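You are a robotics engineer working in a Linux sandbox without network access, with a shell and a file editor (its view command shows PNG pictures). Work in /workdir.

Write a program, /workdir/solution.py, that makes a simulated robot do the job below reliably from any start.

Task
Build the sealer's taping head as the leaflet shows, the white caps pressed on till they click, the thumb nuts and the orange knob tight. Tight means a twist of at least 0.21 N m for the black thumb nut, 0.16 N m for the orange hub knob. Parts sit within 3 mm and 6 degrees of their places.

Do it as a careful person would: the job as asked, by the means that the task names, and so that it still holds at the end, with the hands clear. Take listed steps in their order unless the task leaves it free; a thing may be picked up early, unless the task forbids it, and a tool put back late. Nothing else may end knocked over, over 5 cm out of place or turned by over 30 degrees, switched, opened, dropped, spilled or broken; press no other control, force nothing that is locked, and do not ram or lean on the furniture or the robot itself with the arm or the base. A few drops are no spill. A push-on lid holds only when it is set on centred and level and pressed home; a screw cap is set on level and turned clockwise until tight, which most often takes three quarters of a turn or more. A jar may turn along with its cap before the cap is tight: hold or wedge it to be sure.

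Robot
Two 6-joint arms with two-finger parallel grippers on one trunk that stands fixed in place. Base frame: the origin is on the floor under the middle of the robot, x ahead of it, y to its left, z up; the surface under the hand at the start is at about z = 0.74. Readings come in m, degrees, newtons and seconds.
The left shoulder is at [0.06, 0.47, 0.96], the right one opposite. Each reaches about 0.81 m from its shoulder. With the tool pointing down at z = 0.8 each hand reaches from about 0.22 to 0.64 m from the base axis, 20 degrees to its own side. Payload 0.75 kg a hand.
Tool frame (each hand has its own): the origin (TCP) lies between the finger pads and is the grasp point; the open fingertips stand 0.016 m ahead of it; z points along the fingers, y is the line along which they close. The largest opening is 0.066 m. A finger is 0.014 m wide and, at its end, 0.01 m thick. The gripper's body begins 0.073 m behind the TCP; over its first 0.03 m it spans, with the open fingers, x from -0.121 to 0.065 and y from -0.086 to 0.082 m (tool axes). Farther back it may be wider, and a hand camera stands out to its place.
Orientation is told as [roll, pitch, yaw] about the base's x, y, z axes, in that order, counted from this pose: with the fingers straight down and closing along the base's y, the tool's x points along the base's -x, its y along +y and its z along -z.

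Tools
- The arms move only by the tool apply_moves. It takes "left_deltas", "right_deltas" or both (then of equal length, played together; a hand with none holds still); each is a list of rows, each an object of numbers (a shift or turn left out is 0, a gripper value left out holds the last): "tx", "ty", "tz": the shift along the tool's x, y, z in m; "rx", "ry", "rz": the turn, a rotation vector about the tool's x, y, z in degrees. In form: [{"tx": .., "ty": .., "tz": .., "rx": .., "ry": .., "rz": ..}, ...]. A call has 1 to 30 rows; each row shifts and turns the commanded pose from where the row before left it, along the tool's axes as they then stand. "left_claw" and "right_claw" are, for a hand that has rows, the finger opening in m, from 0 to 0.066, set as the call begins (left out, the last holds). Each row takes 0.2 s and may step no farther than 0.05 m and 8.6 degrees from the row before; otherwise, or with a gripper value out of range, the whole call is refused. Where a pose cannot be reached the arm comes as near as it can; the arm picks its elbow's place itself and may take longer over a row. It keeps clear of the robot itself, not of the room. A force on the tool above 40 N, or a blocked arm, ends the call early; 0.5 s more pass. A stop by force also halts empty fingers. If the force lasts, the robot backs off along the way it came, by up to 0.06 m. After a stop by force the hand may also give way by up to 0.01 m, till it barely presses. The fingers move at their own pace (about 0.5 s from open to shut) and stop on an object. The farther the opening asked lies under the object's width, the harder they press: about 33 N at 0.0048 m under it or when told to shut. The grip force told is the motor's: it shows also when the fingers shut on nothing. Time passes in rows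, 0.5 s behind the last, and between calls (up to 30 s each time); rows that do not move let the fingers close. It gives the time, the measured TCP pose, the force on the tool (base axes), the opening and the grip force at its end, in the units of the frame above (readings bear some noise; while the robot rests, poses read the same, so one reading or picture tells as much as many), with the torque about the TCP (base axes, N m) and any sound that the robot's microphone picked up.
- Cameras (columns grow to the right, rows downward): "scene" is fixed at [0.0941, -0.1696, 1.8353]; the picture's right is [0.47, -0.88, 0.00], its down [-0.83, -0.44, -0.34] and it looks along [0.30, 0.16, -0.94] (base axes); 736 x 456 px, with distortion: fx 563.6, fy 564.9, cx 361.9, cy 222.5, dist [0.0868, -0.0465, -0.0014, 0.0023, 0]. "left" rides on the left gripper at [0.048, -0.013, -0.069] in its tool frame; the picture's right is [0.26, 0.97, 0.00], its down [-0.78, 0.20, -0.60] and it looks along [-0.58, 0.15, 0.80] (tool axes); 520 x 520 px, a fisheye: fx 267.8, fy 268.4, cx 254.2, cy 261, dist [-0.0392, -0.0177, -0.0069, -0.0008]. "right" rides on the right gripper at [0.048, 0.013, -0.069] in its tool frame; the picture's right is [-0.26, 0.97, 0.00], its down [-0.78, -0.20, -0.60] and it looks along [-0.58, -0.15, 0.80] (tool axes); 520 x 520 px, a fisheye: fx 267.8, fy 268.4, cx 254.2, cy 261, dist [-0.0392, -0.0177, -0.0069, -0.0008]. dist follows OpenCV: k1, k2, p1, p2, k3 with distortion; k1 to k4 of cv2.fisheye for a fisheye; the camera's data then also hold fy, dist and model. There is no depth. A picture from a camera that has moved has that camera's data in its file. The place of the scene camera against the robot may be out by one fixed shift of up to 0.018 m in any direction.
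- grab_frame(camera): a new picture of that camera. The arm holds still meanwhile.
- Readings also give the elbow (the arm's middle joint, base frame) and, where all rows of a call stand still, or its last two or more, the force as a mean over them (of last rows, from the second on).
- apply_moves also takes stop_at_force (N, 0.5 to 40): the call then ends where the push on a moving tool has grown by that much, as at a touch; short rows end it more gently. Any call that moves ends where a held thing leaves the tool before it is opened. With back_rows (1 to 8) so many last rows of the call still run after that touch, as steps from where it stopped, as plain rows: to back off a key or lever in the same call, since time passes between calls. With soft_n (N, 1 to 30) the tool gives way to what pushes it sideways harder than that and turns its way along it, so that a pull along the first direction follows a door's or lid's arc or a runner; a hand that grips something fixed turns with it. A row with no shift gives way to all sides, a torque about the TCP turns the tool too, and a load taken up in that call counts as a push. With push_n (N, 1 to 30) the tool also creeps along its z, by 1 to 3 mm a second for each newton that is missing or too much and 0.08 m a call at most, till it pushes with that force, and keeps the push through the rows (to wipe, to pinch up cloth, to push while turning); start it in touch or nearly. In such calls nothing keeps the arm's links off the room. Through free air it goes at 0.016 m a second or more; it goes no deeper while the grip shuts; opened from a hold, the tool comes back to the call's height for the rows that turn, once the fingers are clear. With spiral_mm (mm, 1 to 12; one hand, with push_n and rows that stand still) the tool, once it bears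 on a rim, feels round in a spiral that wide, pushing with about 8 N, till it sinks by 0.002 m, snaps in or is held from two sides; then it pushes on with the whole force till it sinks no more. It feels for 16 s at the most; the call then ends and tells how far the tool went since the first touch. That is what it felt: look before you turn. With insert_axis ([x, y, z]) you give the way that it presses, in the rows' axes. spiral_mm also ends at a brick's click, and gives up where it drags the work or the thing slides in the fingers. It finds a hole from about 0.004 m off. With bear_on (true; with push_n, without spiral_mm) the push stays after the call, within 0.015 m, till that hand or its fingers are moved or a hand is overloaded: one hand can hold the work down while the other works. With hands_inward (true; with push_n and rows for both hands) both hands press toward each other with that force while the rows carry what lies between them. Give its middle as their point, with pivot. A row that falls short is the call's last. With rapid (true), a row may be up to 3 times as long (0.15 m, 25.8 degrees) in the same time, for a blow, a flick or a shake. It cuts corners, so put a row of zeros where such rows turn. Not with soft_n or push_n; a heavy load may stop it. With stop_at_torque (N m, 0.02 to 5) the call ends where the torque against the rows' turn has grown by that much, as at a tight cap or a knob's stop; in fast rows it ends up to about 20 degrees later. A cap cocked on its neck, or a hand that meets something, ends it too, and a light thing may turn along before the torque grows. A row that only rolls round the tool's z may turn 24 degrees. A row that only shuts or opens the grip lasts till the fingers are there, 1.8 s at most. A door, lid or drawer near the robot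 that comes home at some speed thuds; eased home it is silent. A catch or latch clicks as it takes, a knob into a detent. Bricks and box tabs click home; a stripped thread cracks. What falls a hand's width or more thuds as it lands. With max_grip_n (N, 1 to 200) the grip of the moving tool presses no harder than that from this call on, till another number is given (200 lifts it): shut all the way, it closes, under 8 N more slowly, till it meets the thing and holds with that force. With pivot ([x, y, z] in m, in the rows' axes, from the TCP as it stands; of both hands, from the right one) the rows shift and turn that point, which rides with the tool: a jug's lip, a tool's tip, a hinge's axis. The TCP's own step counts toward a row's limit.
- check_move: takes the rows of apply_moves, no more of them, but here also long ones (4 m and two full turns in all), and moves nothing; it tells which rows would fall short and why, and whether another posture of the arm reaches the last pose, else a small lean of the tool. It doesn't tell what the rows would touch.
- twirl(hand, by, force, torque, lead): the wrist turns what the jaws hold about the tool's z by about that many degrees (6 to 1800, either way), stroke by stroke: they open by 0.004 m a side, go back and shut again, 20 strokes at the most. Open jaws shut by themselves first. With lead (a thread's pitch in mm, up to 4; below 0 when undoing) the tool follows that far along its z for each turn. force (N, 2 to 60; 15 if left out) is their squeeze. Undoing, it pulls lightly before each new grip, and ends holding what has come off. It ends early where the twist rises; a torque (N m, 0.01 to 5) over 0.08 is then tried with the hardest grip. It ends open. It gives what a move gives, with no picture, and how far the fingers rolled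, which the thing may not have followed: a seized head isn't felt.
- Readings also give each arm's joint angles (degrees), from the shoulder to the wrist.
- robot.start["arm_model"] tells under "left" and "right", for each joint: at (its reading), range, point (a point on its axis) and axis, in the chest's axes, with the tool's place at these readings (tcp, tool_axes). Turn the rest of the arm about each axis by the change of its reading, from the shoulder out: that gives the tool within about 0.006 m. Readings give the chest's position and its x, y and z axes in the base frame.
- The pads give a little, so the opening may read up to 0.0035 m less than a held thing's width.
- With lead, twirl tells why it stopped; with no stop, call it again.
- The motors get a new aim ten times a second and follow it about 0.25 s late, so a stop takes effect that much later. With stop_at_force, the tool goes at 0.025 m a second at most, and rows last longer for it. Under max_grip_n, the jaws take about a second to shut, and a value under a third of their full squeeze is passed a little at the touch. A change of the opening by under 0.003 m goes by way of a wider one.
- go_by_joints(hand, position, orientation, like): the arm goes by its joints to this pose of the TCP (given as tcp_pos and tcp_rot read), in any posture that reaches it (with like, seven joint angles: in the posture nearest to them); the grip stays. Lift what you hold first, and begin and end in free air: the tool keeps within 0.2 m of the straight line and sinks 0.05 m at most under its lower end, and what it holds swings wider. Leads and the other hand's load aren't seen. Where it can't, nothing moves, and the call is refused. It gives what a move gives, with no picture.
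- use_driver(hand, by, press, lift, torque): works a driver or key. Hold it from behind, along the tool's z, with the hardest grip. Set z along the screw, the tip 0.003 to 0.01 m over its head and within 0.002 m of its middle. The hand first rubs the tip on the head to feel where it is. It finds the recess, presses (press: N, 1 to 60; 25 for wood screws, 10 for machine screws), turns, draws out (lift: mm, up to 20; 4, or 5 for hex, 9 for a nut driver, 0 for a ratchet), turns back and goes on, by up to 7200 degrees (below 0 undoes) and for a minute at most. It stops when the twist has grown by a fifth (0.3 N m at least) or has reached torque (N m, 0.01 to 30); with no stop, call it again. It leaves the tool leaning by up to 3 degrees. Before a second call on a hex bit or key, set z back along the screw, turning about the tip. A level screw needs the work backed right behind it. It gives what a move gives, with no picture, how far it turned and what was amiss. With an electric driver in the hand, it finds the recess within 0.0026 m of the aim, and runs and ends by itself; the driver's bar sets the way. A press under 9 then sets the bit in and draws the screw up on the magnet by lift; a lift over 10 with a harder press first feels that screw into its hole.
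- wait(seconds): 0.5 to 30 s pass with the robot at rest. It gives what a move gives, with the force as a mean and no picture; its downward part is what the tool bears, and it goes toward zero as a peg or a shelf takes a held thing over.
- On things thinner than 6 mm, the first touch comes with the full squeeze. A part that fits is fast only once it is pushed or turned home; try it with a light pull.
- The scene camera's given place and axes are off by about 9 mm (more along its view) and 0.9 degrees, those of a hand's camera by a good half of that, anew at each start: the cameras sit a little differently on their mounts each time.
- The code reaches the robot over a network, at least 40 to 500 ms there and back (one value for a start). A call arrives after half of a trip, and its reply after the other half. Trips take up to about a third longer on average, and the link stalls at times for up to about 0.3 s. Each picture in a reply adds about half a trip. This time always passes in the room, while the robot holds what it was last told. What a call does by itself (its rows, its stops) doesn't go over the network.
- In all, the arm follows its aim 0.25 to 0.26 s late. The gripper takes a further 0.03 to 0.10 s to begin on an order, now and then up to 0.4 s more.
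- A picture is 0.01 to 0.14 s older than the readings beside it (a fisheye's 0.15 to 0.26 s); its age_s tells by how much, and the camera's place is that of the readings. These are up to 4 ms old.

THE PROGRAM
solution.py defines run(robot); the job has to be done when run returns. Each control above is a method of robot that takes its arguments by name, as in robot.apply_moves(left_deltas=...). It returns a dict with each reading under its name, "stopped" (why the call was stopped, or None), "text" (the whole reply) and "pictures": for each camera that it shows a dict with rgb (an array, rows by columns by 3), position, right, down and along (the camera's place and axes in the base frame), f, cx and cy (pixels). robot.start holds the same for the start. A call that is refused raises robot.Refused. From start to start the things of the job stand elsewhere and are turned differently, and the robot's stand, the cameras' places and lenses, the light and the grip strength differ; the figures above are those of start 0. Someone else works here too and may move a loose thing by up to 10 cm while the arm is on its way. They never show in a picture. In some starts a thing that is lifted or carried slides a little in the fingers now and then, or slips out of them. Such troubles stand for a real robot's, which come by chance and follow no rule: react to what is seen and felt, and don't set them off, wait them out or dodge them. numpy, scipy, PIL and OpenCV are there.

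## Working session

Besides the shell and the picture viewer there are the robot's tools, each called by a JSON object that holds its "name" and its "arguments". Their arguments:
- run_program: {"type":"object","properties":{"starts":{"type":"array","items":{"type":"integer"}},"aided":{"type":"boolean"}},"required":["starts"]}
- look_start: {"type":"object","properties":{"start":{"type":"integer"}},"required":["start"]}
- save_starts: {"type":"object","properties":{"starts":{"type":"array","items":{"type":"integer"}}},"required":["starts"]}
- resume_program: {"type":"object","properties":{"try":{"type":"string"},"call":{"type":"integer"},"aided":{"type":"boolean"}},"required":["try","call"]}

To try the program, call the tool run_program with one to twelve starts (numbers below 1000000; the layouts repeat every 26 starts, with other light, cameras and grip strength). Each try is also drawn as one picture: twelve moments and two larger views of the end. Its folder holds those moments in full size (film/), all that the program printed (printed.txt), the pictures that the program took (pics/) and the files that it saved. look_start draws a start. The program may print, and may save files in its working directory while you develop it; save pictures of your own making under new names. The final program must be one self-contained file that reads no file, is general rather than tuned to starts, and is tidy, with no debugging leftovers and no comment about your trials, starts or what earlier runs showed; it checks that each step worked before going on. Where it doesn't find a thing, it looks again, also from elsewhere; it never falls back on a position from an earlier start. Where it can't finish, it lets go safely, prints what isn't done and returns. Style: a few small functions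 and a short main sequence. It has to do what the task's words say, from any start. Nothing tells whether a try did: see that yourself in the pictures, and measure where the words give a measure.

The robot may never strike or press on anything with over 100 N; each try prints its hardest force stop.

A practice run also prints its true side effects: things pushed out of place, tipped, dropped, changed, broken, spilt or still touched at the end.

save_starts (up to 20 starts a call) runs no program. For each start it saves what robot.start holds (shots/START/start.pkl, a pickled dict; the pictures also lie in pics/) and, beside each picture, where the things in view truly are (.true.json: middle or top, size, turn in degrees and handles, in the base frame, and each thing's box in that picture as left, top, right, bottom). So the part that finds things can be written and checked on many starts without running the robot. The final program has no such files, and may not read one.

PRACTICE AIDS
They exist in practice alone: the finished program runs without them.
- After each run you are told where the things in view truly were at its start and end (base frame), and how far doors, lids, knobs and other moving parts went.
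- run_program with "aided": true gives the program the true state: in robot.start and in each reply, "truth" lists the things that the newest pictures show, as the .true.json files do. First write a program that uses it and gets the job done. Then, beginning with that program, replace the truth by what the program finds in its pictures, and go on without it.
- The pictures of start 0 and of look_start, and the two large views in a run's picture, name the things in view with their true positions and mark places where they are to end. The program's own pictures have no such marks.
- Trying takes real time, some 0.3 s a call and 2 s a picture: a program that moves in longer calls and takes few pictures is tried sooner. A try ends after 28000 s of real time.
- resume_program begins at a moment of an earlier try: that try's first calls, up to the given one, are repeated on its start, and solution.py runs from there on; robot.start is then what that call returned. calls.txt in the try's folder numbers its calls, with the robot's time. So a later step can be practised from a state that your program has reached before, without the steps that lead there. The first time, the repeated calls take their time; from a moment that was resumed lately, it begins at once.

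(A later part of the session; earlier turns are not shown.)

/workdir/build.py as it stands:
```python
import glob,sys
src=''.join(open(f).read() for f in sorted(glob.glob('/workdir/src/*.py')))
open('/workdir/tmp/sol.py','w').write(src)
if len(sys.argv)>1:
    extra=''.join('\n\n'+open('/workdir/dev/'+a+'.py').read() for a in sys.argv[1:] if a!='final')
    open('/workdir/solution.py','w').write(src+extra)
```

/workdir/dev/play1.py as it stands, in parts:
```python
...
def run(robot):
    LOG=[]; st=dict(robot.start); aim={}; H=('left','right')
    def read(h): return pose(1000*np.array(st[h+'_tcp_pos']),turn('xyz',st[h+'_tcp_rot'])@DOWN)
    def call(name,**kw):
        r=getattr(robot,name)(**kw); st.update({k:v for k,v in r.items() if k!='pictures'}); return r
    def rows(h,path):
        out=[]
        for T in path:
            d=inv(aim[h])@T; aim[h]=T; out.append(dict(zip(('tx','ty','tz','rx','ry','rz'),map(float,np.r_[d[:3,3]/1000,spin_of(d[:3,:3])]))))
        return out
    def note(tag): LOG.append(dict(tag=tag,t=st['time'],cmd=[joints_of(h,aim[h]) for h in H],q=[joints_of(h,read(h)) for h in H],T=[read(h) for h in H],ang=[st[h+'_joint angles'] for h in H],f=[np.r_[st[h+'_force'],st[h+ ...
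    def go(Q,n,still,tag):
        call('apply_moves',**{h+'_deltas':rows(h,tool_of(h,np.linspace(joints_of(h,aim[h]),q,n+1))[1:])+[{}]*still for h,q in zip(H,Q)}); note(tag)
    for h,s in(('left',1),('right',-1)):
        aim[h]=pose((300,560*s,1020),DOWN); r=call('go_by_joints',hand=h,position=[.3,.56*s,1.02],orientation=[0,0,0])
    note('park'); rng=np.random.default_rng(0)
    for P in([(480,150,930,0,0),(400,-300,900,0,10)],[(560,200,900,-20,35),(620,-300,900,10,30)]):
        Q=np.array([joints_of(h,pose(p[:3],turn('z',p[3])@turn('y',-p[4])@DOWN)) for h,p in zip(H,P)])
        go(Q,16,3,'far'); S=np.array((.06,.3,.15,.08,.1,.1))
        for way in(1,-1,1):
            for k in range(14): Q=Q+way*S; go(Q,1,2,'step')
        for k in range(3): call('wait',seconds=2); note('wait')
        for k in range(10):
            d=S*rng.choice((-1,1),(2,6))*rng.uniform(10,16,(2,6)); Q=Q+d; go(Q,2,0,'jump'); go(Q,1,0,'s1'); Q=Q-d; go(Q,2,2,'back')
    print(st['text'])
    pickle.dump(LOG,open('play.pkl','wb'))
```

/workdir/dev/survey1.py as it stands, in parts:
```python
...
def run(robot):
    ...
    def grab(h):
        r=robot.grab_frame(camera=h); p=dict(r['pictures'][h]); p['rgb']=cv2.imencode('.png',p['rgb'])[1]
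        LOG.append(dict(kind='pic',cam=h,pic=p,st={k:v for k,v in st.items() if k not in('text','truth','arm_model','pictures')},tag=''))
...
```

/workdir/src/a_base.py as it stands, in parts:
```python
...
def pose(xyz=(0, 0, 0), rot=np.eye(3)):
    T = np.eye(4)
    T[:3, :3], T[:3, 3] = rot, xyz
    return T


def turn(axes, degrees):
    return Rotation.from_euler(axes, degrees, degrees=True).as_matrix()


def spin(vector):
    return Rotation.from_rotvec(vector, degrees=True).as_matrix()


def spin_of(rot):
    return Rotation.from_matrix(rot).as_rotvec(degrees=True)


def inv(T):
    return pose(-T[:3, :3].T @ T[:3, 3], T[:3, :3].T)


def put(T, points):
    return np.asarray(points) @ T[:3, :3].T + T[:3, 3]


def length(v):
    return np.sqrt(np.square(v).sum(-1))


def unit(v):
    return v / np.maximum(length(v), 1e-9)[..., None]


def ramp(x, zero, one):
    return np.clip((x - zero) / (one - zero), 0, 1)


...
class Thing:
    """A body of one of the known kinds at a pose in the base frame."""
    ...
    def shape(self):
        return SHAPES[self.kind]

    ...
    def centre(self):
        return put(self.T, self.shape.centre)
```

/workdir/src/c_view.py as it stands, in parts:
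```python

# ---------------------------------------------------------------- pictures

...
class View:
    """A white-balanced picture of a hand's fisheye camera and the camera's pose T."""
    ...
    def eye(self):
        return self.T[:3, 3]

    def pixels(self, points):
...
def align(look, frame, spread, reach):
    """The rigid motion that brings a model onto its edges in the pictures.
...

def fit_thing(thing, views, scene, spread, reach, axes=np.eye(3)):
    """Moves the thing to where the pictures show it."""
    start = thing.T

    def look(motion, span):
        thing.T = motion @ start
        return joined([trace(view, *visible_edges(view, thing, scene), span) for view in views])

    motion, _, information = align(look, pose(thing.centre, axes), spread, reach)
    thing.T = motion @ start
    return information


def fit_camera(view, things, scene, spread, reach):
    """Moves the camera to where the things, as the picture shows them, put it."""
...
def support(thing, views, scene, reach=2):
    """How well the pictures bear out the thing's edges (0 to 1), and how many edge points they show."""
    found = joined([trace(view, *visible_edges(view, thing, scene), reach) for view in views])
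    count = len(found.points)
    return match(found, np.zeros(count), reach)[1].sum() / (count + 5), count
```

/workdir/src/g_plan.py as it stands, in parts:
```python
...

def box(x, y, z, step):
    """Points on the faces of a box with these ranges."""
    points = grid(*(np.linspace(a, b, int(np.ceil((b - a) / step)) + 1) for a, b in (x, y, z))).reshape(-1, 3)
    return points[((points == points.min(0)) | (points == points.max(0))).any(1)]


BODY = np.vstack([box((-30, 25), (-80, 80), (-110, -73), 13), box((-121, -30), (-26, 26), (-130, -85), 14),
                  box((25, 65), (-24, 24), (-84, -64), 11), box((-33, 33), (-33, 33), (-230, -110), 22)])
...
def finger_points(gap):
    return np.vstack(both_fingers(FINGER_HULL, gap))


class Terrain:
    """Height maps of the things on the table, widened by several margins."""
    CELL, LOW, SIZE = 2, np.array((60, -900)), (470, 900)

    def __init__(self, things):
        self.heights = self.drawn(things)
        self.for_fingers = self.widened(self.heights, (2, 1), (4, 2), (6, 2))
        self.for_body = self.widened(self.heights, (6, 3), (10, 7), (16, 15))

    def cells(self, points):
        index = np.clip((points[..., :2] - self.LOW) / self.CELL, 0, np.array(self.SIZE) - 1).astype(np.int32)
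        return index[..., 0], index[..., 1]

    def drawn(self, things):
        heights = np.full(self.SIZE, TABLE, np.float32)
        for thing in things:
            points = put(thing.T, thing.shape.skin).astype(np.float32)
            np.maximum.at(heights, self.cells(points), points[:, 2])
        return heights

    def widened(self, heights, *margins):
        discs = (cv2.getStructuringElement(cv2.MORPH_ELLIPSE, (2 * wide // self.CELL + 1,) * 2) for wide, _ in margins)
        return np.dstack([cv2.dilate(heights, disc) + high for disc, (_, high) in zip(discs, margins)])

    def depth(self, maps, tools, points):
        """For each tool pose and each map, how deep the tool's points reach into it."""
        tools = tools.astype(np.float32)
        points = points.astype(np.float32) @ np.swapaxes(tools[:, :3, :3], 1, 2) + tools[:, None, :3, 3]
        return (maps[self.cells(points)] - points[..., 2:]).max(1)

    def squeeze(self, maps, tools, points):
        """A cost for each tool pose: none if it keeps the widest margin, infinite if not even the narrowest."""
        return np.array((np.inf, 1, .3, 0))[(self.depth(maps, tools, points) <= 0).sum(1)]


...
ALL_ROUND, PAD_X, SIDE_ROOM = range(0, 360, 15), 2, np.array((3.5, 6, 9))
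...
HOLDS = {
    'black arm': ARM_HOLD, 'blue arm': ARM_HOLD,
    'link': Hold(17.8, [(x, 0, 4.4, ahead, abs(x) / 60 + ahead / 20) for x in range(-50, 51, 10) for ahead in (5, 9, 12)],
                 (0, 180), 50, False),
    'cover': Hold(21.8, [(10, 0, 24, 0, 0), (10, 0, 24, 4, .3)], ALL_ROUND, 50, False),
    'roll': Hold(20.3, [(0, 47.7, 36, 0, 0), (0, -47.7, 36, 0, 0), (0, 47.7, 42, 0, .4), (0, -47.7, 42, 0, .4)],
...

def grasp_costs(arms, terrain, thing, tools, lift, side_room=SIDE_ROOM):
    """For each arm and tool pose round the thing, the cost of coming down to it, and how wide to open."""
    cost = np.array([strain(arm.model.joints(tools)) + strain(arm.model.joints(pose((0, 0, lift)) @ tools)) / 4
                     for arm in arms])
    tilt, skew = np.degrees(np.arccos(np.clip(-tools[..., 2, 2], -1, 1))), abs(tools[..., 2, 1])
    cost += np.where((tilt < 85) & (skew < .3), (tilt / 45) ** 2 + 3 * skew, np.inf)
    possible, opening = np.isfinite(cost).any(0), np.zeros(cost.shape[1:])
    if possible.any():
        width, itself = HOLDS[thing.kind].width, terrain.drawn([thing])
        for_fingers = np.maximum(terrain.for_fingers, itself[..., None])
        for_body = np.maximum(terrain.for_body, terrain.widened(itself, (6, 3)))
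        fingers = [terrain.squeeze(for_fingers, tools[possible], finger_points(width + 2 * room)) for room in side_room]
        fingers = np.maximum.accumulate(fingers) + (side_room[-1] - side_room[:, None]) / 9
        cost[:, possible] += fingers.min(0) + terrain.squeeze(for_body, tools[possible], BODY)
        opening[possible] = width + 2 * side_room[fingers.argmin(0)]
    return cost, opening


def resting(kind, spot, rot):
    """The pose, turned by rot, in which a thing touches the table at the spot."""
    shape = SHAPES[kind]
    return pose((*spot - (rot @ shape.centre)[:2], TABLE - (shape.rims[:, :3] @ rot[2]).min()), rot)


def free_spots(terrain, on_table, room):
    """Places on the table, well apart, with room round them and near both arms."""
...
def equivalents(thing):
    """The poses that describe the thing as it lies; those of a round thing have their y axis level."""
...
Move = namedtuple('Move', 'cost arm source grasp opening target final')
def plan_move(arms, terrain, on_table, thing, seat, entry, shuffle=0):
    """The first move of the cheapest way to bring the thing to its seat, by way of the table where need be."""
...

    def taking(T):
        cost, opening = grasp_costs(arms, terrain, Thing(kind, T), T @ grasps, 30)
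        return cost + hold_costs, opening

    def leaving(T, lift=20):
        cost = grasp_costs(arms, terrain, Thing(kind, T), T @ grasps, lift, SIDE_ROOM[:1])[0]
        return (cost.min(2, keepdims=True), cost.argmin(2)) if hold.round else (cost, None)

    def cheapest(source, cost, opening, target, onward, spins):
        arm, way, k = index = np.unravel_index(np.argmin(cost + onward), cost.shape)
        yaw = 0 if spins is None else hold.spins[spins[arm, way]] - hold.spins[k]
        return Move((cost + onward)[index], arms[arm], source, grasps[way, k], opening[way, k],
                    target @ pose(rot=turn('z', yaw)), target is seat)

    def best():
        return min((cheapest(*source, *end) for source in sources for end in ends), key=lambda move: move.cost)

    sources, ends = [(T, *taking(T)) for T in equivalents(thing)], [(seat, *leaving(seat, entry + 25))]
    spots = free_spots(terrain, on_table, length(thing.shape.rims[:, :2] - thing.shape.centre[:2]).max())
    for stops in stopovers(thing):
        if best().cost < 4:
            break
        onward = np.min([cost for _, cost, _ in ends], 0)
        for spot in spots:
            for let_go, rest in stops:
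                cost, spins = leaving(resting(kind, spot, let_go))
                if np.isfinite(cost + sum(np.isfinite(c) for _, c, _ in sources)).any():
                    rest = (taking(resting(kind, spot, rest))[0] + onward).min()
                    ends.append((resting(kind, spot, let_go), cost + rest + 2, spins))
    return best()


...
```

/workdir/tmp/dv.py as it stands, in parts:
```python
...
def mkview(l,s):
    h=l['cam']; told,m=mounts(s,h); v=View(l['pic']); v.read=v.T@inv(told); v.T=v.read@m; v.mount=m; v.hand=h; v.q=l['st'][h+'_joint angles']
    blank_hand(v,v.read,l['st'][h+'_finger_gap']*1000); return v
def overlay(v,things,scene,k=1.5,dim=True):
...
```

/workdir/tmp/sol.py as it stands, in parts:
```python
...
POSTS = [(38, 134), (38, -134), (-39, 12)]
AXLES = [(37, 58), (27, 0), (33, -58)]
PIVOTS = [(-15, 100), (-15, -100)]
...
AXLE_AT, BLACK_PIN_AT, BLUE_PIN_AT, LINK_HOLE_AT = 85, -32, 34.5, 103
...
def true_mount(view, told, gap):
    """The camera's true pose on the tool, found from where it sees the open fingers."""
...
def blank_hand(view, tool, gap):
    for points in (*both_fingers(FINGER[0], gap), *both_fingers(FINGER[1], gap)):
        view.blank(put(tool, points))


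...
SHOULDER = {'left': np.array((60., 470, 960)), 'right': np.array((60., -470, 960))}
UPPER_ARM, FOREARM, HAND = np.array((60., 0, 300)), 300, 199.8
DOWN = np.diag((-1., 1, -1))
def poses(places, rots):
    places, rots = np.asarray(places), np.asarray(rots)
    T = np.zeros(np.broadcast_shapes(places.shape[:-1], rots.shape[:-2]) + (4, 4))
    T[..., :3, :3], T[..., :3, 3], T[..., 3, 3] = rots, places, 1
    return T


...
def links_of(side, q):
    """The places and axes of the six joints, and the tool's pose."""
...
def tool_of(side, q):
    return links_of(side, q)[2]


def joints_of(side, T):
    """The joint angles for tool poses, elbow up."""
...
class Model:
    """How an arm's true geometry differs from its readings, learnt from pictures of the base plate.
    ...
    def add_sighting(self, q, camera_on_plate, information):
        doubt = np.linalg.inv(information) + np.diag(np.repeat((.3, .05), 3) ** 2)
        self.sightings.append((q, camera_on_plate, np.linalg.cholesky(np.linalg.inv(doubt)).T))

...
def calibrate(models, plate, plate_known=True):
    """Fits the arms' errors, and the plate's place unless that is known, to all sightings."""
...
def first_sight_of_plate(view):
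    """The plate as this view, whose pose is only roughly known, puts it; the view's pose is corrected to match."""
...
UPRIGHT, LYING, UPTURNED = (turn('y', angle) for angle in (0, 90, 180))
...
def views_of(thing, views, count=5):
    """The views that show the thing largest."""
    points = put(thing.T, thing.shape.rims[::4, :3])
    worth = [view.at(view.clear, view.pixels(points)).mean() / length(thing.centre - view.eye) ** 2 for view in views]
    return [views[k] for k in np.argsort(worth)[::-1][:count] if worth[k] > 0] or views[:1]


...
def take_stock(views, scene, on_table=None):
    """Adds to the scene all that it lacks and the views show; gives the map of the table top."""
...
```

```bash
cd /workdir; python3 - <<'EOF'
s=open('src/c_view.py').read()
s=s.replace('''def fit_thing(thing, views, scene, spread, reach, axes=np.eye(3)):
    """Moves the thing to where the pictures show it."""''','''def fit_thing(thing, views, scene, spread, reach, frame=None):
    """Moves the thing to where the pictures show it, about its centre unless another frame is given."""''')
s=s.replace("align(look, pose(thing.centre, axes), spread, reach)","align(look, pose(thing.centre) if frame is None else frame, spread, reach)")
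open('src/c_view.py','w').write(s)
s=open('src/g_plan.py').read()
s=s.replace('''        return Move((cost + onward)[index], arms[arm], source, grasps[way, k], opening[way, k],
                    target @ pose(rot=turn('z', yaw)), target is seat)
''','''        return Move((cost + onward)[index], arms[arm], source, grasps[way, k], opening[way, k],
                    target @ pose(rot=turn('z', yaw)), final)
''')
s=s.replace("def cheapest(source, cost, opening, target, onward, spins):","def cheapest(source, cost, opening, target, final, onward, spins):")
s=s.replace('''    def leaving(T, lift=20):
        cost = grasp_costs(arms, terrain, Thing(kind, T), T @ grasps, lift, SIDE_ROOM[:1])[0]
''','''    def leaving(T, lift, extra):
        cost = grasp_costs(arms, terrain, Thing(kind, T), T @ grasps, lift, SIDE_ROOM[:1])[0] + extra
''')
s=s.replace('''    sources, ends = [(T, *taking(T)) for T in equivalents(thing)], [(seat, *leaving(seat, entry + 25))]
''','''    sources = [(T, *taking(T)) for T in equivalents(thing)]
    ends = [(raised(seat, drop), True, *leaving(raised(seat, drop), entry + 25 - drop, drop / 12))
            for drop in (0, 12, 24) if drop <= max(entry - 15, 0)]
''')
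s=s.replace('''        onward = np.min([cost for _, cost, _ in ends], 0)
        for spot in spots:
            for let_go, rest in stops:
                cost, spins = leaving(resting(kind, spot, let_go))
                if np.isfinite(cost + sum(np.isfinite(c) for _, c, _ in sources)).any():
                    rest = (taking(resting(kind, spot, rest))[0] + onward).min()
                    ends.append((resting(kind, spot, let_go), cost + rest + 2, spins))
''','''        onward = np.min([end[2] for end in ends], 0)
        for spot in spots:
            for let_go, rest in stops:
                remainder = (taking(resting(kind, spot, rest), np.isfinite(onward))[0] + onward).min() + 2
                if np.isfinite(remainder):
                    ends.append((resting(kind, spot, let_go), False, *leaving(resting(kind, spot, let_go), 20, remainder)))
''')
s=s.replace('''    def taking(T):
        cost, opening = grasp_costs(arms, terrain, Thing(kind, T), T @ grasps, 30)
''','''    def taking(T, wanted=True):
        cost, opening = grasp_costs(arms, terrain, Thing(kind, T), T @ grasps, 30, SIDE_ROOM, wanted)
''')
s=s.replace("def grasp_costs(arms, terrain, thing, tools, lift, side_room=SIDE_ROOM):","def grasp_costs(arms, terrain, thing, tools, lift, side_room, wanted=True):")
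s=s.replace("arm.model.joints(pose((0, 0, lift)) @ tools)","arm.model.joints(raised(tools, lift))")
s=s.replace("np.where((tilt < 85) & (skew < .3),","np.where((tilt < 85) & (skew < .3) & wanted,")
s=s.replace('''        width, itself = HOLDS[thing.kind].width, terrain.drawn([thing])
        for_fingers = np.maximum(terrain.for_fingers, itself[..., None])
        for_body = np.maximum(terrain.for_body, terrain.widened(itself, (6, 3)))
        fingers = [terrain.squeeze(for_fingers, tools[possible], finger_points(width + 2 * room)) for room in side_room]
        fingers = np.maximum.accumulate(fingers) + (side_room[-1] - side_room[:, None]) / 9
        cost[:, possible] += fingers.min(0) + terrain.squeeze(for_body, tools[possible], BODY)
        opening[possible] = width + 2 * side_room[fingers.argmin(0)]
''','''        gaps, tools = HOLDS[thing.kind].width + 2 * side_room, tools[possible]
        itself = terrain.drawn([thing])[..., None]
        fingers = [terrain.squeeze(terrain.for_fingers, itself, tools, finger_points(gap)) for gap in gaps]
        fingers = np.maximum.accumulate(fingers) + (gaps[-1] - gaps[:, None]) / 18
        cost[:, possible] += fingers.min(0) + terrain.squeeze(terrain.for_body, itself + 3, tools, BODY)
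        opening[possible] = gaps[fingers.argmin(0)]
''')
s=s.replace('''    def depth(self, maps, tools, points):
        """For each tool pose and each map, how deep the tool's points reach into it."""
        tools = tools.astype(np.float32)
        points = points.astype(np.float32) @ np.swapaxes(tools[:, :3, :3], 1, 2) + tools[:, None, :3, 3]
        return (maps[self.cells(points)] - points[..., 2:]).max(1)

    def squeeze(self, maps, tools, points):
        """A cost for each tool pose: none if it keeps the widest margin, infinite if not even the narrowest."""
        return np.array((np.inf, 1, .3, 0))[(self.depth(maps, tools, points) <= 0).sum(1)]
''','''    def depths(self, tools, points, *maps):
        """For each stack of maps, each tool pose and each map, how deep the tool's points reach into it."""
        tools = tools.astype(np.float32)
        points = tools[:, :3, :3] @ points.T.astype(np.float32) + tools[:, :3, 3:]
        cells = self.cells(np.swapaxes(points, 1, 2))
        return [np.stack([(layer.take(cells) - points[:, 2]).max(1) for layer in stack], 1) for stack in maps]

    def squeeze(self, maps, itself, tools, points):
        """A cost for each tool pose: none if it keeps the widest margin, infinite if not even the narrowest."""
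        depth = np.maximum(*self.depths(tools, points, maps, [itself]))
        return np.array((np.inf, 1, .3, 0))[(depth <= 0).sum(1)]

    def lift(self, tools, points):
        """How far each tool pose has to rise for its points to pass well over everything."""
        return self.depths(tools, points, self.for_body[-1:])[0][:, 0]
''')
s=s.replace("itself = terrain.drawn([thing])[..., None]","itself = terrain.drawn([thing])")
s=s.replace('''        index = np.clip((points[..., :2] - self.LOW) / self.CELL, 0, np.array(self.SIZE) - 1).astype(np.int32)
        return index[..., 0], index[..., 1]
''','''        row, column = (np.clip((points[..., k] - self.LOW[k]) / self.CELL, 0, self.SIZE[k] - 1).astype(np.int32) for k in (0, 1))
        return row * self.SIZE[1] + column
''')
s=s.replace("CELL, LOW, SIZE = 2, np.array((60, -900)), (470, 900)","CELL, LOW, SIZE = 2, (60, -900), (470, 900)")
s=s.replace("np.maximum.at(heights, self.cells(points), points[:, 2])","np.maximum.at(heights.ravel(), self.cells(points), points[:, 2])")
s=s.replace("return np.dstack([cv2.dilate(heights, disc) + high for disc, (_, high) in zip(discs, margins)])","return [cv2.dilate(heights, disc) + high for disc, (_, high) in zip(discs, margins)]")
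s=s.replace("def box(x, y, z, step):",'''def raised(T, height):
    return pose((0, 0, height)) @ T


def box(x, y, z, step):''')
open('src/g_plan.py','w').write(s)
EOF
cat > src/h_arm.py <<'EOF'


# ---------------------------------------------------------------- moving an arm

class Mishap(Exception):
    """A step went wrong and has to be done over."""


class Unfinished(Exception):
    """The job cannot be carried on."""


def friction(side, q):
    """By how much each joint comes to rest beyond its aim after moving up (first row) and after moving down."""
    places, _, tool = links_of(side, q)
    wrist, tip = (length((p - SHOULDER[side])[:2]) / 100 for p in (places[3], tool[:3, 3]))
    return np.array([(-.14, .21 * wrist - .7, -.1, -.2, -.12, -.2), (.14, .25 * wrist + .32 * tip - .23, .68, .2, .33, .2)])


def within_reach(side, T):
    """The pose, drawn level toward the shoulder if the arm is too short for it."""
    wrist = put(T, (0, 0, -HAND)) - SHOULDER[side]
    excess = length(wrist[:2]) - np.sqrt(592 ** 2 - wrist[2] ** 2)
    return pose((*-max(excess, 0) * unit(wrist[:2]), 0)) @ T


def between(a, b, step):
    """Poses on the straight way from a to b, at most step mm or step / 5 degrees apart."""
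    shift, twist = (b - a)[:3, 3], spin_of(b[:3, :3] @ a[:3, :3].T)
    parts = np.linspace(0, 1, int(max(length(shift), 5 * length(twist)) / step) + 2)[1:, None]
    return poses(a[:3, 3] + parts * shift, spin(parts * twist) @ a[:3, :3])


class Arm:
    """An arm with its hand and camera. It is told true poses and makes up for its errors and its joints' friction."""
    LEAST_STEP = np.array((.03, .12, .05, .05, .05, .05))

    def __init__(self, robot, side, readings):
        self.robot, self.side, self.readings = robot, side, readings
        view = View(robot.start['pictures'][side])
        self.gain, self.told_mount = view.gain, inv(self.read) @ view.T
        self.model, self.fix = Model(side, true_mount(view, self.told_mount, self.gap)), np.eye(4)
        self.held, self.grip, self.bias = None, None, np.zeros((2, 6))
        self.home = pose((300, 560 * np.sign(SHOULDER[side][1]), 1020), DOWN)
        self.call('go_by_joints', hand=side, position=list(self.home[:3, 3] / 1000), orientation=[0, 0, 0])
        self.aim = joints_of(side, self.home)

    @property
    def read(self):
        return pose(1000 * np.array(self.readings[self.side + '_tcp_pos']),
                    turn('xyz', self.readings[self.side + '_tcp_rot']) @ DOWN)

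    @property
    def gap(self):
        return 1000 * self.readings[self.side + '_finger_gap']

    @property
    def q(self):
        return joints_of(self.side, self.read)

    @property
    def tool(self):
        return self.fix @ self.model.tool(self.q)

    def joints(self, T):
        return self.model.joints(inv(self.fix) @ T)

    def call(self, name, **arguments):
        try:
            self.readings.update(getattr(self.robot, name)(**arguments))
        except self.robot.Refused as refusal:
            raise Mishap(f'the robot refused a move: {refusal}') from refusal

    def look(self):
        self.call('grab_frame', camera=self.side)
        view = View(self.readings['pictures'][self.side], self.gain)
        self.gain, view.q = view.gain, joints_of(self.side, view.T @ inv(self.told_mount))
        view.T = self.fix @ self.model.tool(view.q) @ self.model.mount
        blank_hand(view, view.T @ inv(self.model.mount), self.gap)
        return view

    def send(self, aims, still, gap=None, **options):
        """Has the motors aim at one set of joint angles after the other; tells whether they got to the end."""
        rows, claw = [], {} if gap is None else {self.side + '_claw': float(np.clip(gap, 0, 66)) / 1000}
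        for aim in aims:
            last, path = tool_of(self.side, self.aim), between(*tool_of(self.side, np.array((self.aim, aim))), 41)
            for T in path:
                step, last, self.aim = inv(last) @ T, T, aim
                rows.append(dict(zip(('tx', 'ty', 'tz', 'rx', 'ry', 'rz'), (*step[:3, 3] / 1000, *spin_of(step[:3, :3])))))
        rows += [{}] * still
        for first in range(0, len(rows), 30):
            self.call('apply_moves', **{self.side + '_deltas': rows[first:first + 30]}, **claw, **options)
            if self.readings['stopped']:
                self.aim = self.q
                return False
        return True

    def follow(self, path, free=True, still=2, **options):
        """Goes through the poses. In free air it learns from where it ends; in touch it tells whether it got there."""
        last, aims, way = self.q, [self.aim], np.full(6, -1)
        for q in self.joints(np.array(path)):
            moves = abs(q - last) > self.LEAST_STEP
            lag, way = np.where(q > last, *friction(self.side, q) + self.bias), np.where(moves, q < last, way)
            if moves[1] and abs(last - lag - aims[-1])[1] > 1:
                aims.append(np.where(np.arange(6) == 1, last - lag, aims[-1]))
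            aims.append(np.where(moves, q - lag, aims[-1]))
            last = np.where(moves, q, last)
        arrived = self.send(aims[1:], still, **options)
        if free and not arrived:
            raise Mishap(self.readings['stopped'])
        if free:
            self.bias += .6 * (way == np.arange(2)[:, None]) * (self.q - last)
            self.aim, self.bias = self.aim + self.bias.mean(0), self.bias - self.bias.mean(0)
        return arrived

    def slide(self, T, step=12, **options):
        return self.follow(between(self.tool, T, step), **options)

    def settle(self, T, tolerance, point=(0, 0, 0), tries=3):
        """Corrects the pose till a point that rides with the tool is within the tolerance, sideways."""
        for _ in range(tries):
            miss, twist = put(self.tool, point) - put(T, point), spin_of(self.tool[:3, :3] @ T[:3, :3].T)
            if length(miss * (1, 1, .4)) < tolerance and length(twist) < .3 + tolerance / 2:
                break
            self.slide(T)

    def outline(self, gap):
        """The points of the hand and of what it holds, in tool axes."""
        held = [put(self.grip, self.held.shape.skin[::7])] if self.held else []
        return np.vstack([BODY, finger_points(gap), finger_points(self.gap), *held])

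    def travel(self, T, terrain, gap=None):
        """Goes to a pose: straight up, over all that stands in the way, and straight down."""
        start, end = self.tool, within_reach(self.side, T)
        ends = self.joints(np.array((start, end)))
        path = self.fix @ self.model.tool(np.linspace(*ends, 60))
        height = (path[:, 2, 3] + terrain.lift(path, self.outline(gap or self.gap))).max()
        path[:, 2, 3] = np.maximum(path[:, 2, 3], height)
        corners = [start, *(within_reach(self.side, P) for P in path), end]
        across, strides = [corners[1]], 0
        for a, b in zip(corners[1:-2], corners[2:-1]):
            strides += max(length((b - a)[:3, 3]) / 30, length(spin_of(b[:3, :3] @ a[:3, :3].T)) / 6)
            if strides > .8 or b is corners[-2]:
                across, strides = across + [b], 0
        up, down = ([within_reach(self.side, P) for P in between(raised(E, top[2, 3] - E[2, 3]), E, 18)]
                    for E, top in ((start, path[0]), (end, path[-1])))
        if gap is not None and len(up) > 1:
            self.follow([*up[-2::-1], across[0]], still=0)
            up = []
        self.follow([*up[-2::-1], across[0], *across, across[-1], *down], gap=gap)

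    def set_gap(self, gap, **options):
        self.send([], 2, gap, **options)
EOF
cat > src/i_bench.py <<'EOF'


# ---------------------------------------------------------------- the bench and what lies on it

# Poses of the left hand (x, y, z, yaw, tilt; the right one's are their mirror images) that show the plate and the table.
PLATE_VIEWS = [(330, 90, 960, 0, 0), (400, 0, 960, -45, 20), (430, 140, 930, -90, 0), (400, 200, 920, -60, 35),
               (420, 60, 930, 20, 25), (520, 90, 960, -20, 20), (330, 260, 960, 0, 0)]
TABLE_VIEWS = [(520, 260, 960, 0, 5), (640, 240, 960, -20, 30), (660, 420, 960, 0, 22), (660, 600, 960, 0, 22),
               (520, 600, 960, 0, 0), (520, 430, 960, 0, 0), (330, 430, 960, 0, 0), (330, 600, 960, 0, 0)]


def view_pose(arm, x, y, z, yaw, tilt):
    side = np.sign(SHOULDER[arm.side][1])
    return pose((x, side * y, z), turn('z', side * yaw) @ turn('y', -tilt) @ DOWN)


class Bench:
    """The two arms and the scene: all things known, with their poses."""

    def __init__(self, robot):
        readings = dict(robot.start)
        self.arms = [Arm(robot, side, readings) for side in SHOULDER]
        self.scene, self.plate, self.on_table = [], None, None

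    def terrain(self, without=None):
        return Terrain([thing for thing in self.scene if thing is not without])

    def park(self, arm):
        if length(arm.tool[:3, 3] - arm.home[:3, 3]) > 40:
            arm.travel(arm.home, self.terrain(arm.held))

    def go(self, arm, T, gap=None):
        """Takes an arm to a pose once the other one is out of its way."""
        self.park(self.arms[arm is self.arms[0]])
        arm.travel(T, self.terrain(arm.held), gap)

    def view_from(self, arm, T):
        self.go(arm, T, 66)
        return arm.look()

    def learn_from(self, arm, view):
        """Improves the arm's model, and the plate's place, by a view of the plate."""
        plate = self.plate if arm.model.sightings else first_sight_of_plate(view)
        if plate and view.at(view.clear, view.pixels(put(plate.T, plate.shape.rims[::5, :3]))).mean() > .3:
            information = fit_camera(view, [plate], [], (10, 10, 10, 2, 2, 2), 20)
            if support(plate, [view], [])[0] > .35:
                self.plate = self.plate or plate
                self.scene = [self.plate]
                arm.model.add_sighting(view.q, inv(plate.T) @ view.T, information)
                calibrate([a.model for a in self.arms if a.model.sightings], self.plate, False)

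    def survey(self):
        """Learns both arms' errors and finds the plate and all else on the table."""
        seen = []
        for arm in self.arms:
            for spot in PLATE_VIEWS + TABLE_VIEWS:
                seen.append((arm, self.view_from(arm, view_pose(arm, *spot))))
                if spot in PLATE_VIEWS:
                    self.learn_from(*seen[-1])
            if len(arm.model.sightings) < 3:
                raise Unfinished('the base plate was not found')
        for arm, view in seen:
            view.T = arm.model.tool(view.q) @ arm.model.mount
        self.on_table = take_stock([view for _, view in seen], self.scene)

    def review(self, views):
        """Forgets the loose things that the views should show and do not, and looks for all that is missing."""
        for thing in [thing for thing in self.scene if thing.loose]:
            near = [view for view in views_of(thing, views) if length(thing.centre - view.eye) < 350]
            score, count = support(thing, near, self.scene, 3) if len(near) > 2 else (1, 0)
            if count > 60 and score < .2:
                self.scene.remove(thing)
        take_stock(views, self.scene, self.on_table)

    def search_near(self, place):
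        """Looks at the surroundings of a place from several sides."""
        views, arm = [], self.arms[int(place[1] < 0)]
        arm.fix, out = np.eye(4), place[:2] - SHOULDER[arm.side][:2]
        bearing = np.degrees(np.arctan2(out[1], out[0]))
        for ahead, aside, yaw in ((-140, 70, -25), (-30, 110, -55), (-40, 0, 0), (-30, -110, 55), (-140, -70, 25)):
            x, y = put(pose((*place[:2], 0), turn('z', bearing)), (ahead, aside, 0))[:2]
            far = length((x, y) - SHOULDER[arm.side][:2])
            T = pose((x, y, 920), turn('z', bearing) @ turn('y', -25 * ramp(far, 500, 680)) @ turn('z', yaw) @ DOWN)
            if far > 240:
                views.append(self.view_from(arm, T))
        self.review(views)

    def search_all(self):
        """Looks over the whole table again, from other places than before."""
        views = []
        for arm in self.arms:
            arm.fix, shift = np.eye(4), np.random.uniform((-40, -40, 0, -25, 0), (0, 40, 0, 25, 0))
            views += [self.view_from(arm, view_pose(arm, *spot + shift)) for spot in PLATE_VIEWS + TABLE_VIEWS]
        self.review(views)

    def loose(self, kind):
        """The loose things of a kind; searches for them if none is known."""
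        for searches_left in (2, 1, 0):
            things = [thing for thing in self.scene if thing.kind == kind and thing.loose]
            if things:
                return things
            if searches_left:
                self.search_all()
        raise Unfinished(f'no {kind} was found')

    def take_bearings(self, arm, view):
        """Corrects the arm's pose by what the view shows of the plate and of the parts fixed on it."""
        start, fixed = view.T, [thing for thing in self.scene if thing is self.plate or thing.kind == 'cover' and not thing.loose]
        fit_camera(view, fixed, self.scene, (2, 2, 2, .3, .3, .3), 5)
        arm.fix = view.T @ inv(start) @ arm.fix
EOF
cat > src/j_skills.py <<'EOF'


# ---------------------------------------------------------------- picking and placing

def pick(bench, thing, move):
    """Looks at the thing from close by and grasps it."""
    arm, views, thing.T = move.arm, [], move.source
    arm.fix, tool = np.eye(4), thing.T @ move.grasp
    lowest = put(tool, finger_points(move.opening))[:, 2].min()
    clear = put(thing.T, thing.shape.rims[:, :3])[:, 2].max() - lowest
    for height in (70, 12):
        above = raised(thing.T @ move.grasp, clear + height)
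        arm.slide(within_reach(arm.side, above), 18) if views else bench.go(arm, above, move.opening)
        views.append(arm.look())
        lean = .3 if thing.level else 3
        fit_thing(thing, views, bench.scene, (3, 3, 1.5, lean, lean, 3), 10)
        if support(thing, views[-1:], bench.scene)[0] < .2:
            bench.scene.remove(thing)
            raise Mishap(f'the {thing.kind} is not where it was')
    if length(thing.centre - put(move.source, thing.shape.centre)) > 6:
        return False
    tool = thing.T @ move.grasp
    arm.settle(within_reach(arm.side, raised(tool, clear + 12)), 1.5)
    arm.slide(raised(tool, 1.5))
    arm.settle(tool, .9)
    arm.set_gap(0)
    if not -4.5 < arm.gap - HOLDS[thing.kind].width < 4.5:
        raise Mishap(f'the fingers missed the {thing.kind}')
    miss = inv(tool) @ arm.tool
    arm.held, arm.grip = thing, inv(move.grasp @ pose(miss[:3, 3] * (1, 0, 1), spin(spin_of(miss[:3, :3]) * (0, 1, 0))))
    return True


def check_grip(bench, arm, view):
    """Measures how the thing sits between the fingers."""
    thing, tool = arm.held, view.T @ inv(arm.model.mount)
    thing.T = tool @ arm.grip
    fit_thing(thing, [view], [], (1.5, .7, 1.5, 1, 3, 2), 10, tool)
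    arm.grip = inv(tool) @ thing.T


def let_go(arm):
    arm.held.T = arm.tool @ arm.grip
    arm.set_gap(HOLDS[arm.held.kind].width + 2 * SIDE_ROOM[0])
    arm.held = None


def put_down(bench, arm, target):
    """Sets the held thing on the table and sees where it comes to rest."""
    thing = arm.held
    bench.go(arm, raised(target, 25) @ inv(arm.grip))
    check_grip(bench, arm, arm.look())
    arm.slide(raised(target, 5) @ inv(arm.grip))
    arm.settle(raised(target, 5) @ inv(arm.grip), 1)
    arm.slide(raised(target, -1) @ inv(arm.grip), 4, free=False)
    let_go(arm)
    arm.slide(within_reach(arm.side, raised(arm.tool, 70)))
    axis = target[:3, 2]
    rest = UPRIGHT if axis[2] > .7 else turn('z', np.degrees(np.arctan2(axis[1], axis[0]))) @ LYING
    thing.T, thing.level = target if axis[2] > .99 else resting(thing.kind, thing.centre[:2], rest), True


class Seat:
    """A part's place on its hosts, and the height above it at which the part meets its post."""

    def __init__(self, kind, entry, hosts, *xyz, yaw=0):
        self.kind, self.entry, self.hosts, self.local = kind, entry, hosts, pose(xyz, turn('z', yaw))

    @property
    def T(self):
        if self.kind != 'link':
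            return self.hosts[0].T @ self.local
        left, right = self.pins
        return pose((left + right) / 2, turn('z', np.degrees(np.arctan2(*(left - right)[1::-1]))))

    @property
    def pins(self):
        return [put(host.T, (at, 0, 14)) for host, at in zip(self.hosts, (BLACK_PIN_AT, BLUE_PIN_AT))]


def find_seat(bench, arm, view, seat):
    bench.take_bearings(arm, view)
    if arm.held:
        arm.held.T = view.T @ inv(arm.model.mount) @ arm.grip
    for host in seat.hosts:
        if host is not bench.plate:
            fit_thing(host, [view], bench.scene, (.1, .1, .05, .05, .05, 2), 10, host.T)


def insert(bench, arm, seat, offset):
    """Threads the held thing onto its post and lowers it; offset is its pose on the seat when it is let go."""
    thing, drop = arm.held, offset[2, 3]

    def at(height):
        return raised(seat.T @ offset, height - drop) @ inv(arm.grip)

    def height():
        return (inv(seat.T) @ arm.tool @ arm.grip)[2, 3]

    top = max(seat.entry, bench.terrain(thing).depths(seat.T[None], thing.shape.skin, [bench.terrain(thing).heights])[0].max())
    arm.fix = np.eye(4)
    bench.go(arm, at(top + 22))
    for above in (top + 6, seat.entry + 3):
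        view = arm.look()
        check_grip(bench, arm, view)
        find_seat(bench, arm, view, seat)
        arm.slide(at(above), 8)
        arm.settle(at(above), .5, arm.grip[:3, 3], 4)
    arm.slide(at(seat.entry - 7), 3, free=False)
    if height() > seat.entry - 2.5:
        down = tuple(-arm.read[2, :3])
        arm.send([], 2, push_n=8, spiral_mm=3, insert_axis=down)
        arm.aim = arm.q
    if height() > seat.entry - 1.5:
        raise Mishap(f'the {thing.kind} did not go on')
    while height() > drop + 1.5:
        before = height()
        arm.slide(at(max(before - 20, drop - 1)), 5, free=False)
        if height() > before - 2:
            break


def check_seated(bench, arm, thing, seat):
    """Rises from the part and makes sure that it sits in its place."""
    arm.slide(within_reach(arm.side, raised(arm.tool, 75)))
    view = arm.look()
    turned = inv(seat.T) @ thing.T
    seated = seat.T @ pose(rot=turn('z', np.degrees(np.arctan2(turned[1, 0], turned[0, 0]))))
    thing.T = seated
    find_seat(bench, arm, view, seat)
    fit_thing(thing, [view], bench.scene, (.7, .7, 3, 1, 1, 2), 10, seated)
    thing.support = support(thing, [view], bench.scene)[0]
    turned = inv(seat.T) @ thing.T
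    thing.T = seat.T @ pose(rot=turn('z', np.degrees(np.arctan2(turned[1, 0], turned[0, 0]))))
    thing.loose = False
    return turned


def fit_part(bench, seat):
    """Brings a part to its seat and gives it back."""
    for attempt in range(5):
        thing = min(bench.loose(seat.kind), key=lambda thing: length(thing.centre - seat.T[:3, 3]))
        move = plan_move(bench.arms, bench.terrain(thing), bench.on_table, thing, seat.T, seat.entry, .1 * attempt)
        if not np.isfinite(move.cost):
            raise Unfinished(f'the {seat.kind} cannot be reached')
        arm, offset = move.arm, inv(seat.T) @ move.target
        try:
            if not pick(bench, thing, move):
                continue
            if not move.final:
                put_down(bench, arm, move.target)
                continue
            insert(bench, arm, seat, offset)
            if seat.kind == 'cap':
                arm.send([], 10, push_n=25, insert_axis=tuple(-arm.read[2, :3]))
                arm.aim = arm.q
            let_go(arm)
            check_seated(bench, arm, thing, seat)
            return thing
        except Mishap as mishap:
            recover(bench, arm, thing, mishap)
    raise Unfinished(f'the {seat.kind} could not be fitted')


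def recover(bench, arm, thing, mishap):
    if arm.held and arm.gap > HOLDS[thing.kind].width - 4.5:
        terrain = bench.terrain(thing)
        spot = free_spots(terrain, bench.on_table, thing.shape.radius)[0]
        T = arm.tool @ arm.grip
        put_down(bench, arm, resting(thing.kind, spot, turn('z', np.degrees(np.arctan2(T[1, 0], T[0, 0])))))
        return
    arm.held = None
    arm.set_gap(HOLDS[thing.kind].width + 7)
    bench.search_near(thing.centre)
EOF
cat > dev/log.py <<'EOF'
import pickle,time,traceback,builtins
np.set_printoptions(precision=1,suppress=True,linewidth=220)
class Dev: calls=0; t=0; snaps=[]; f=None; bench=None; view=None; depth=0; part=0
def L(*a):
    Dev.f=Dev.f or open('log.txt','w'); builtins.print('%4d %6.1f'%(Dev.calls,Dev.t),*a,file=Dev.f,flush=True)
def P6(T): return '%s %s'%(np.round(T[:3,3],1),np.array2string(spin_of(T[:3,:3]),precision=2))
def wrap(owner,name,before=None,after=None):
    get=(lambda: globals()[name]) if owner is None else (lambda: getattr(owner,name)); old=get()
    def new(*a,**k):
        s=before(*a,**k) if before else None
        r=old(*a,**k)
        if after: after(r,s,*a,**k)
        return r
    globals().__setitem__(name,new) if owner is None else setattr(owner,name,new)
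STD=('time:','left_','right_','chest','left joints','right joints')
def _call(r,s,arm,name,**k):
    Dev.calls+=1; R=arm.readings; Dev.t=R['time']
    odd=[l for l in R['text'].split('\n') if l and not l.startswith(STD)] if name!='grab_frame' else []
    opt={a:(np.round(b,3) if not isinstance(b,str) else b) for a,b in k.items() if 'deltas' not in a}
    if name!='grab_frame' and (odd or R['stopped'] or any('claw' not in a for a in opt) or arm.gap<60 and opt): L('   call',name,opt,'gap %.1f'%arm.gap,'grip',R[arm.side+'_finger_force'],'F',R[arm.side+'_force'],'Tq',R[arm.side+'_torque'],R['stopped'] or '',odd)
wrap(Arm,'call',after=_call)
def _look(v,s,arm):
    v.n=Dev.calls; v.side=arm.side; v.gap=arm.gap; v.mount=arm.model.mount; p=dict(arm.readings['pictures'][arm.side]); p['rgb']=cv2.imencode('.jpg',p['rgb'],[1,95,cv2.IMWRITE_JPEG_SAMPLING_FACTOR,cv2.IMWRITE_JPEG_SAMPLING_FACTOR_444])[1]
    pickle.dump(dict(pic=p,T=v.T,side=arm.side,gap=arm.gap,mount=v.mount,q=v.q,gain=v.gain),open('v%04d.pkl'%v.n,'wb'))
wrap(Arm,'look',after=_look)
def _fol(r,s,arm,path,free=True,**k):
    T=path[-1]; p=arm.grip[:3,3] if arm.held else (0,0,0); e=put(arm.tool,p)-put(T,p)
    L('   %s %s n%d to %s miss %s %s F%s'%(arm.side[0],'free' if free else 'TOUCH',len(path),put(T,p).round(1),e.round(1),np.array2string(spin_of(arm.tool[:3,:3]@T[:3,:3].T),precision=2),np.array(arm.readings[arm.side+'_force'])))
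wrap(Arm,'follow',after=_fol)
def snap(tag,views,thing,T0,scene):
    pickle.dump(dict(tag=tag,views=[(v.n,v.T) for v in views],k=[t is thing for t in scene].index(True) if thing in scene else -1,thing=(thing.kind,thing.T),T0=T0,scene=[(t.kind,t.T,t.loose) for t in scene]),open('snaps.pkl','ab'))
def _ft0(thing,*a,**k): return thing.T
def _ft(r,T0,thing,views,scene,spread,reach,frame=None):
    if Dev.depth: return
    F=pose(thing.centre) if frame is None else frame; d=inv(F)@thing.T@inv(T0)@F; s=support(thing,views[-1:],scene)
    L('  fit',thing.kind,'v%d'%views[-1].n,'moved',P6(d),'sup %.2f/%d'%s,'at',thing.centre.round(1)); snap('fit',views,thing,T0,scene or Dev.bench.scene)
wrap(None,'fit_thing',_ft0,_ft)
def _fc(r,T0,view,things,scene,spread,reach):
    if Dev.depth: return
    p=put(view.T,(0,0,120)); d=view.T@inv(T0); L('  cam v%d'%view.n,'moved',(put(d,p)-p).round(1),np.array2string(spin_of(d[:3,:3]),precision=2),'sup',['%.2f/%d'%support(t,[view],scene) for t in things]); snap('cam',[view],things[0],T0,scene)
wrap(None,'fit_camera',lambda v,*a:v.T,_fc)
def describe(t): return '%s(%.0f %.0f %.0f t%.0f%s s%.2f)'%(t.kind,*t.centre,np.degrees(np.arccos(np.clip(t.T[2,2],-1,1))),'L' if t.level else '',t.support)
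def _in(*a,**k): Dev.depth+=1; return time.process_time(),list(Dev.bench.scene) if Dev.bench else []
def _ts(r,s,views,scene,*a):
    Dev.depth-=1; L('stock %.0fs'%(time.process_time()-s[0]),len(scene),' '.join(describe(t) for t in scene if t not in s[1]))
    pickle.dump(dict(views=[(v.n,v.T) for v in views],scene=[(t.kind,t.T,t.loose,t.level) for t in scene],before=[(t.kind,t.T,t.loose,t.level) for t in s[1]],on_table=r),open('stock%04d.pkl'%Dev.calls,'wb'))
wrap(None,'take_stock',_in,_ts)
def _out(*a,**k): Dev.depth-=1
wrap(None,'first_sight_of_plate',_in,_out)
def tiltof(T): return np.degrees(np.arccos(np.clip(-T[2,2],-1,1)))*(1 if T[2,0]<=0 else -1)
def _pm(m,s,arms,ter,ot,thing,*a): L('PLAN',describe(thing),m.arm.side,'cost %.1f open %.0f tilt %.0f>%.0f'%(m.cost,m.opening,tiltof(m.source@m.grasp),tiltof(m.target@m.grasp)),'tcp',m.grasp[:3,3].round(0),'final' if m.final else 'via',m.target[:3,3].round(0),'%.1fs'%(time.process_time()-s))
wrap(None,'plan_move',lambda *a:time.process_time(),_pm)
def note(name,owner=None): wrap(owner,name,lambda *a,**k:L(' '+name,*[x for x in a if isinstance(x,Exception)]))
for n in('pick','put_down','insert','recover','check_seated'): note(n)
for n in('search_near','search_all'): note(n,Bench)
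wrap(None,'check_seated',after=lambda r,s,b,a,t,seat:L('SEATED',t.kind,P6(r) if isinstance(r,np.ndarray) else r,'sup %.2f'%t.support))
def _bi(b,robot): Dev.bench=b
wrap(Bench,'__init__',_bi)
def save_state(bench,extra=None):
    keep=[(a.robot,a.readings) for a in bench.arms]
    for a in bench.arms: a.robot=a.readings=None
    import io; f=io.BytesIO(); f.write(pickle.dumps(plain((bench,extra)))); open('state%04d.pkl'%Dev.calls,'wb').write(f.getvalue())
    for a,k in zip(bench.arms,keep): a.robot,a.readings=k
def plain(o,memo=None):
    memo={} if memo is None else memo
    if id(o) in memo: return memo[id(o)]
    if type(o).__name__ in('Bench','Arm','Model','Thing','Seat'):
        d=memo[id(o)]={'__cls':type(o).__name__}; d.update({k:plain(v,memo) for k,v in o.__dict__.items()}); return d
    if isinstance(o,(list,tuple)): return type(o)(plain(x,memo) for x in o)
    if isinstance(o,dict): return {k:plain(v,memo) for k,v in o.items()}
    return o
def unplain(o,memo=None):
    memo={} if memo is None else memo
    if id(o) in memo: return memo[id(o)]
    if isinstance(o,dict) and '__cls' in o:
        x=memo[id(o)]=object.__new__(globals()[o['__cls']]); x.__dict__.update({k:unplain(v,memo) for k,v in o.items() if k!='__cls'}); return x
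    if isinstance(o,(list,tuple)): return type(o)(unplain(x,memo) for x in o)
    if isinstance(o,dict): return {k:unplain(v,memo) for k,v in o.items()}
    return o
def load_state(path,robot):
    bench,extra=unplain(pickle.load(open(path,'rb'))); R=dict(robot.start); Dev.bench=bench; Dev.calls=int(path[-8:-4])
    for a in bench.arms: a.robot,a.readings=robot,R
    return bench,extra
EOF
cat > dev/try1.py <<'EOF'
def run(robot):
    try:
        bench=Bench(robot); bench.survey(); P=[bench.plate]; save_state(bench)
        def fit(seat):
            t=fit_part(bench,seat); save_state(bench); return t
        a=fit(Seat('black arm',55.7,P,*PIVOTS[0],16,yaw=212)); b=fit(Seat('blue arm',55.7,P,*PIVOTS[1],16,yaw=148))
        fit(Seat('link',14.5,[a,b],0,0,0))
        fit(Seat('red roller',51.6,[a],85,0,6)); fit(Seat('black roller',51.6,[b],85,0,6))
        fit(Seat('cap',7.6,[a],85,0,58))
        fit(Seat('white roller',55.6,P,*AXLES[0],16))
        fit(Seat('tube',71.7,P,*POSTS[0],16))
    except Exception: L(traceback.format_exc()); print(traceback.format_exc()[-300:])
EOF
python3 build.py log try1; cd tmp; python3 t20.py 5
```

```text
5 [431. -51.] 16s  | black arm l0.0[0>0] | blue arm l4.4[0>0] r2.4[40>40] | link l1.5[-10>-10] | red r0.0[0>0] | black r0.0[0>0] | cap l2.4[20>20] | cap(180) r8.3[-30>50] r3.0[40>-50] | white r0.6[-20>-20] | brass r1.1[30>30] | white r0.1[10>10] | tube r2.5[40>40] | tube r0.0[-0>0] | tube r0.0[0>0] | cover l0.9[-30>-30] | nut r3.0[40>40] | nut r0.1[0>0] | nut r1.2[20>20] | hub r0.9[30>30] | roll FAIL | knob r1.8[-30>-30]
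```

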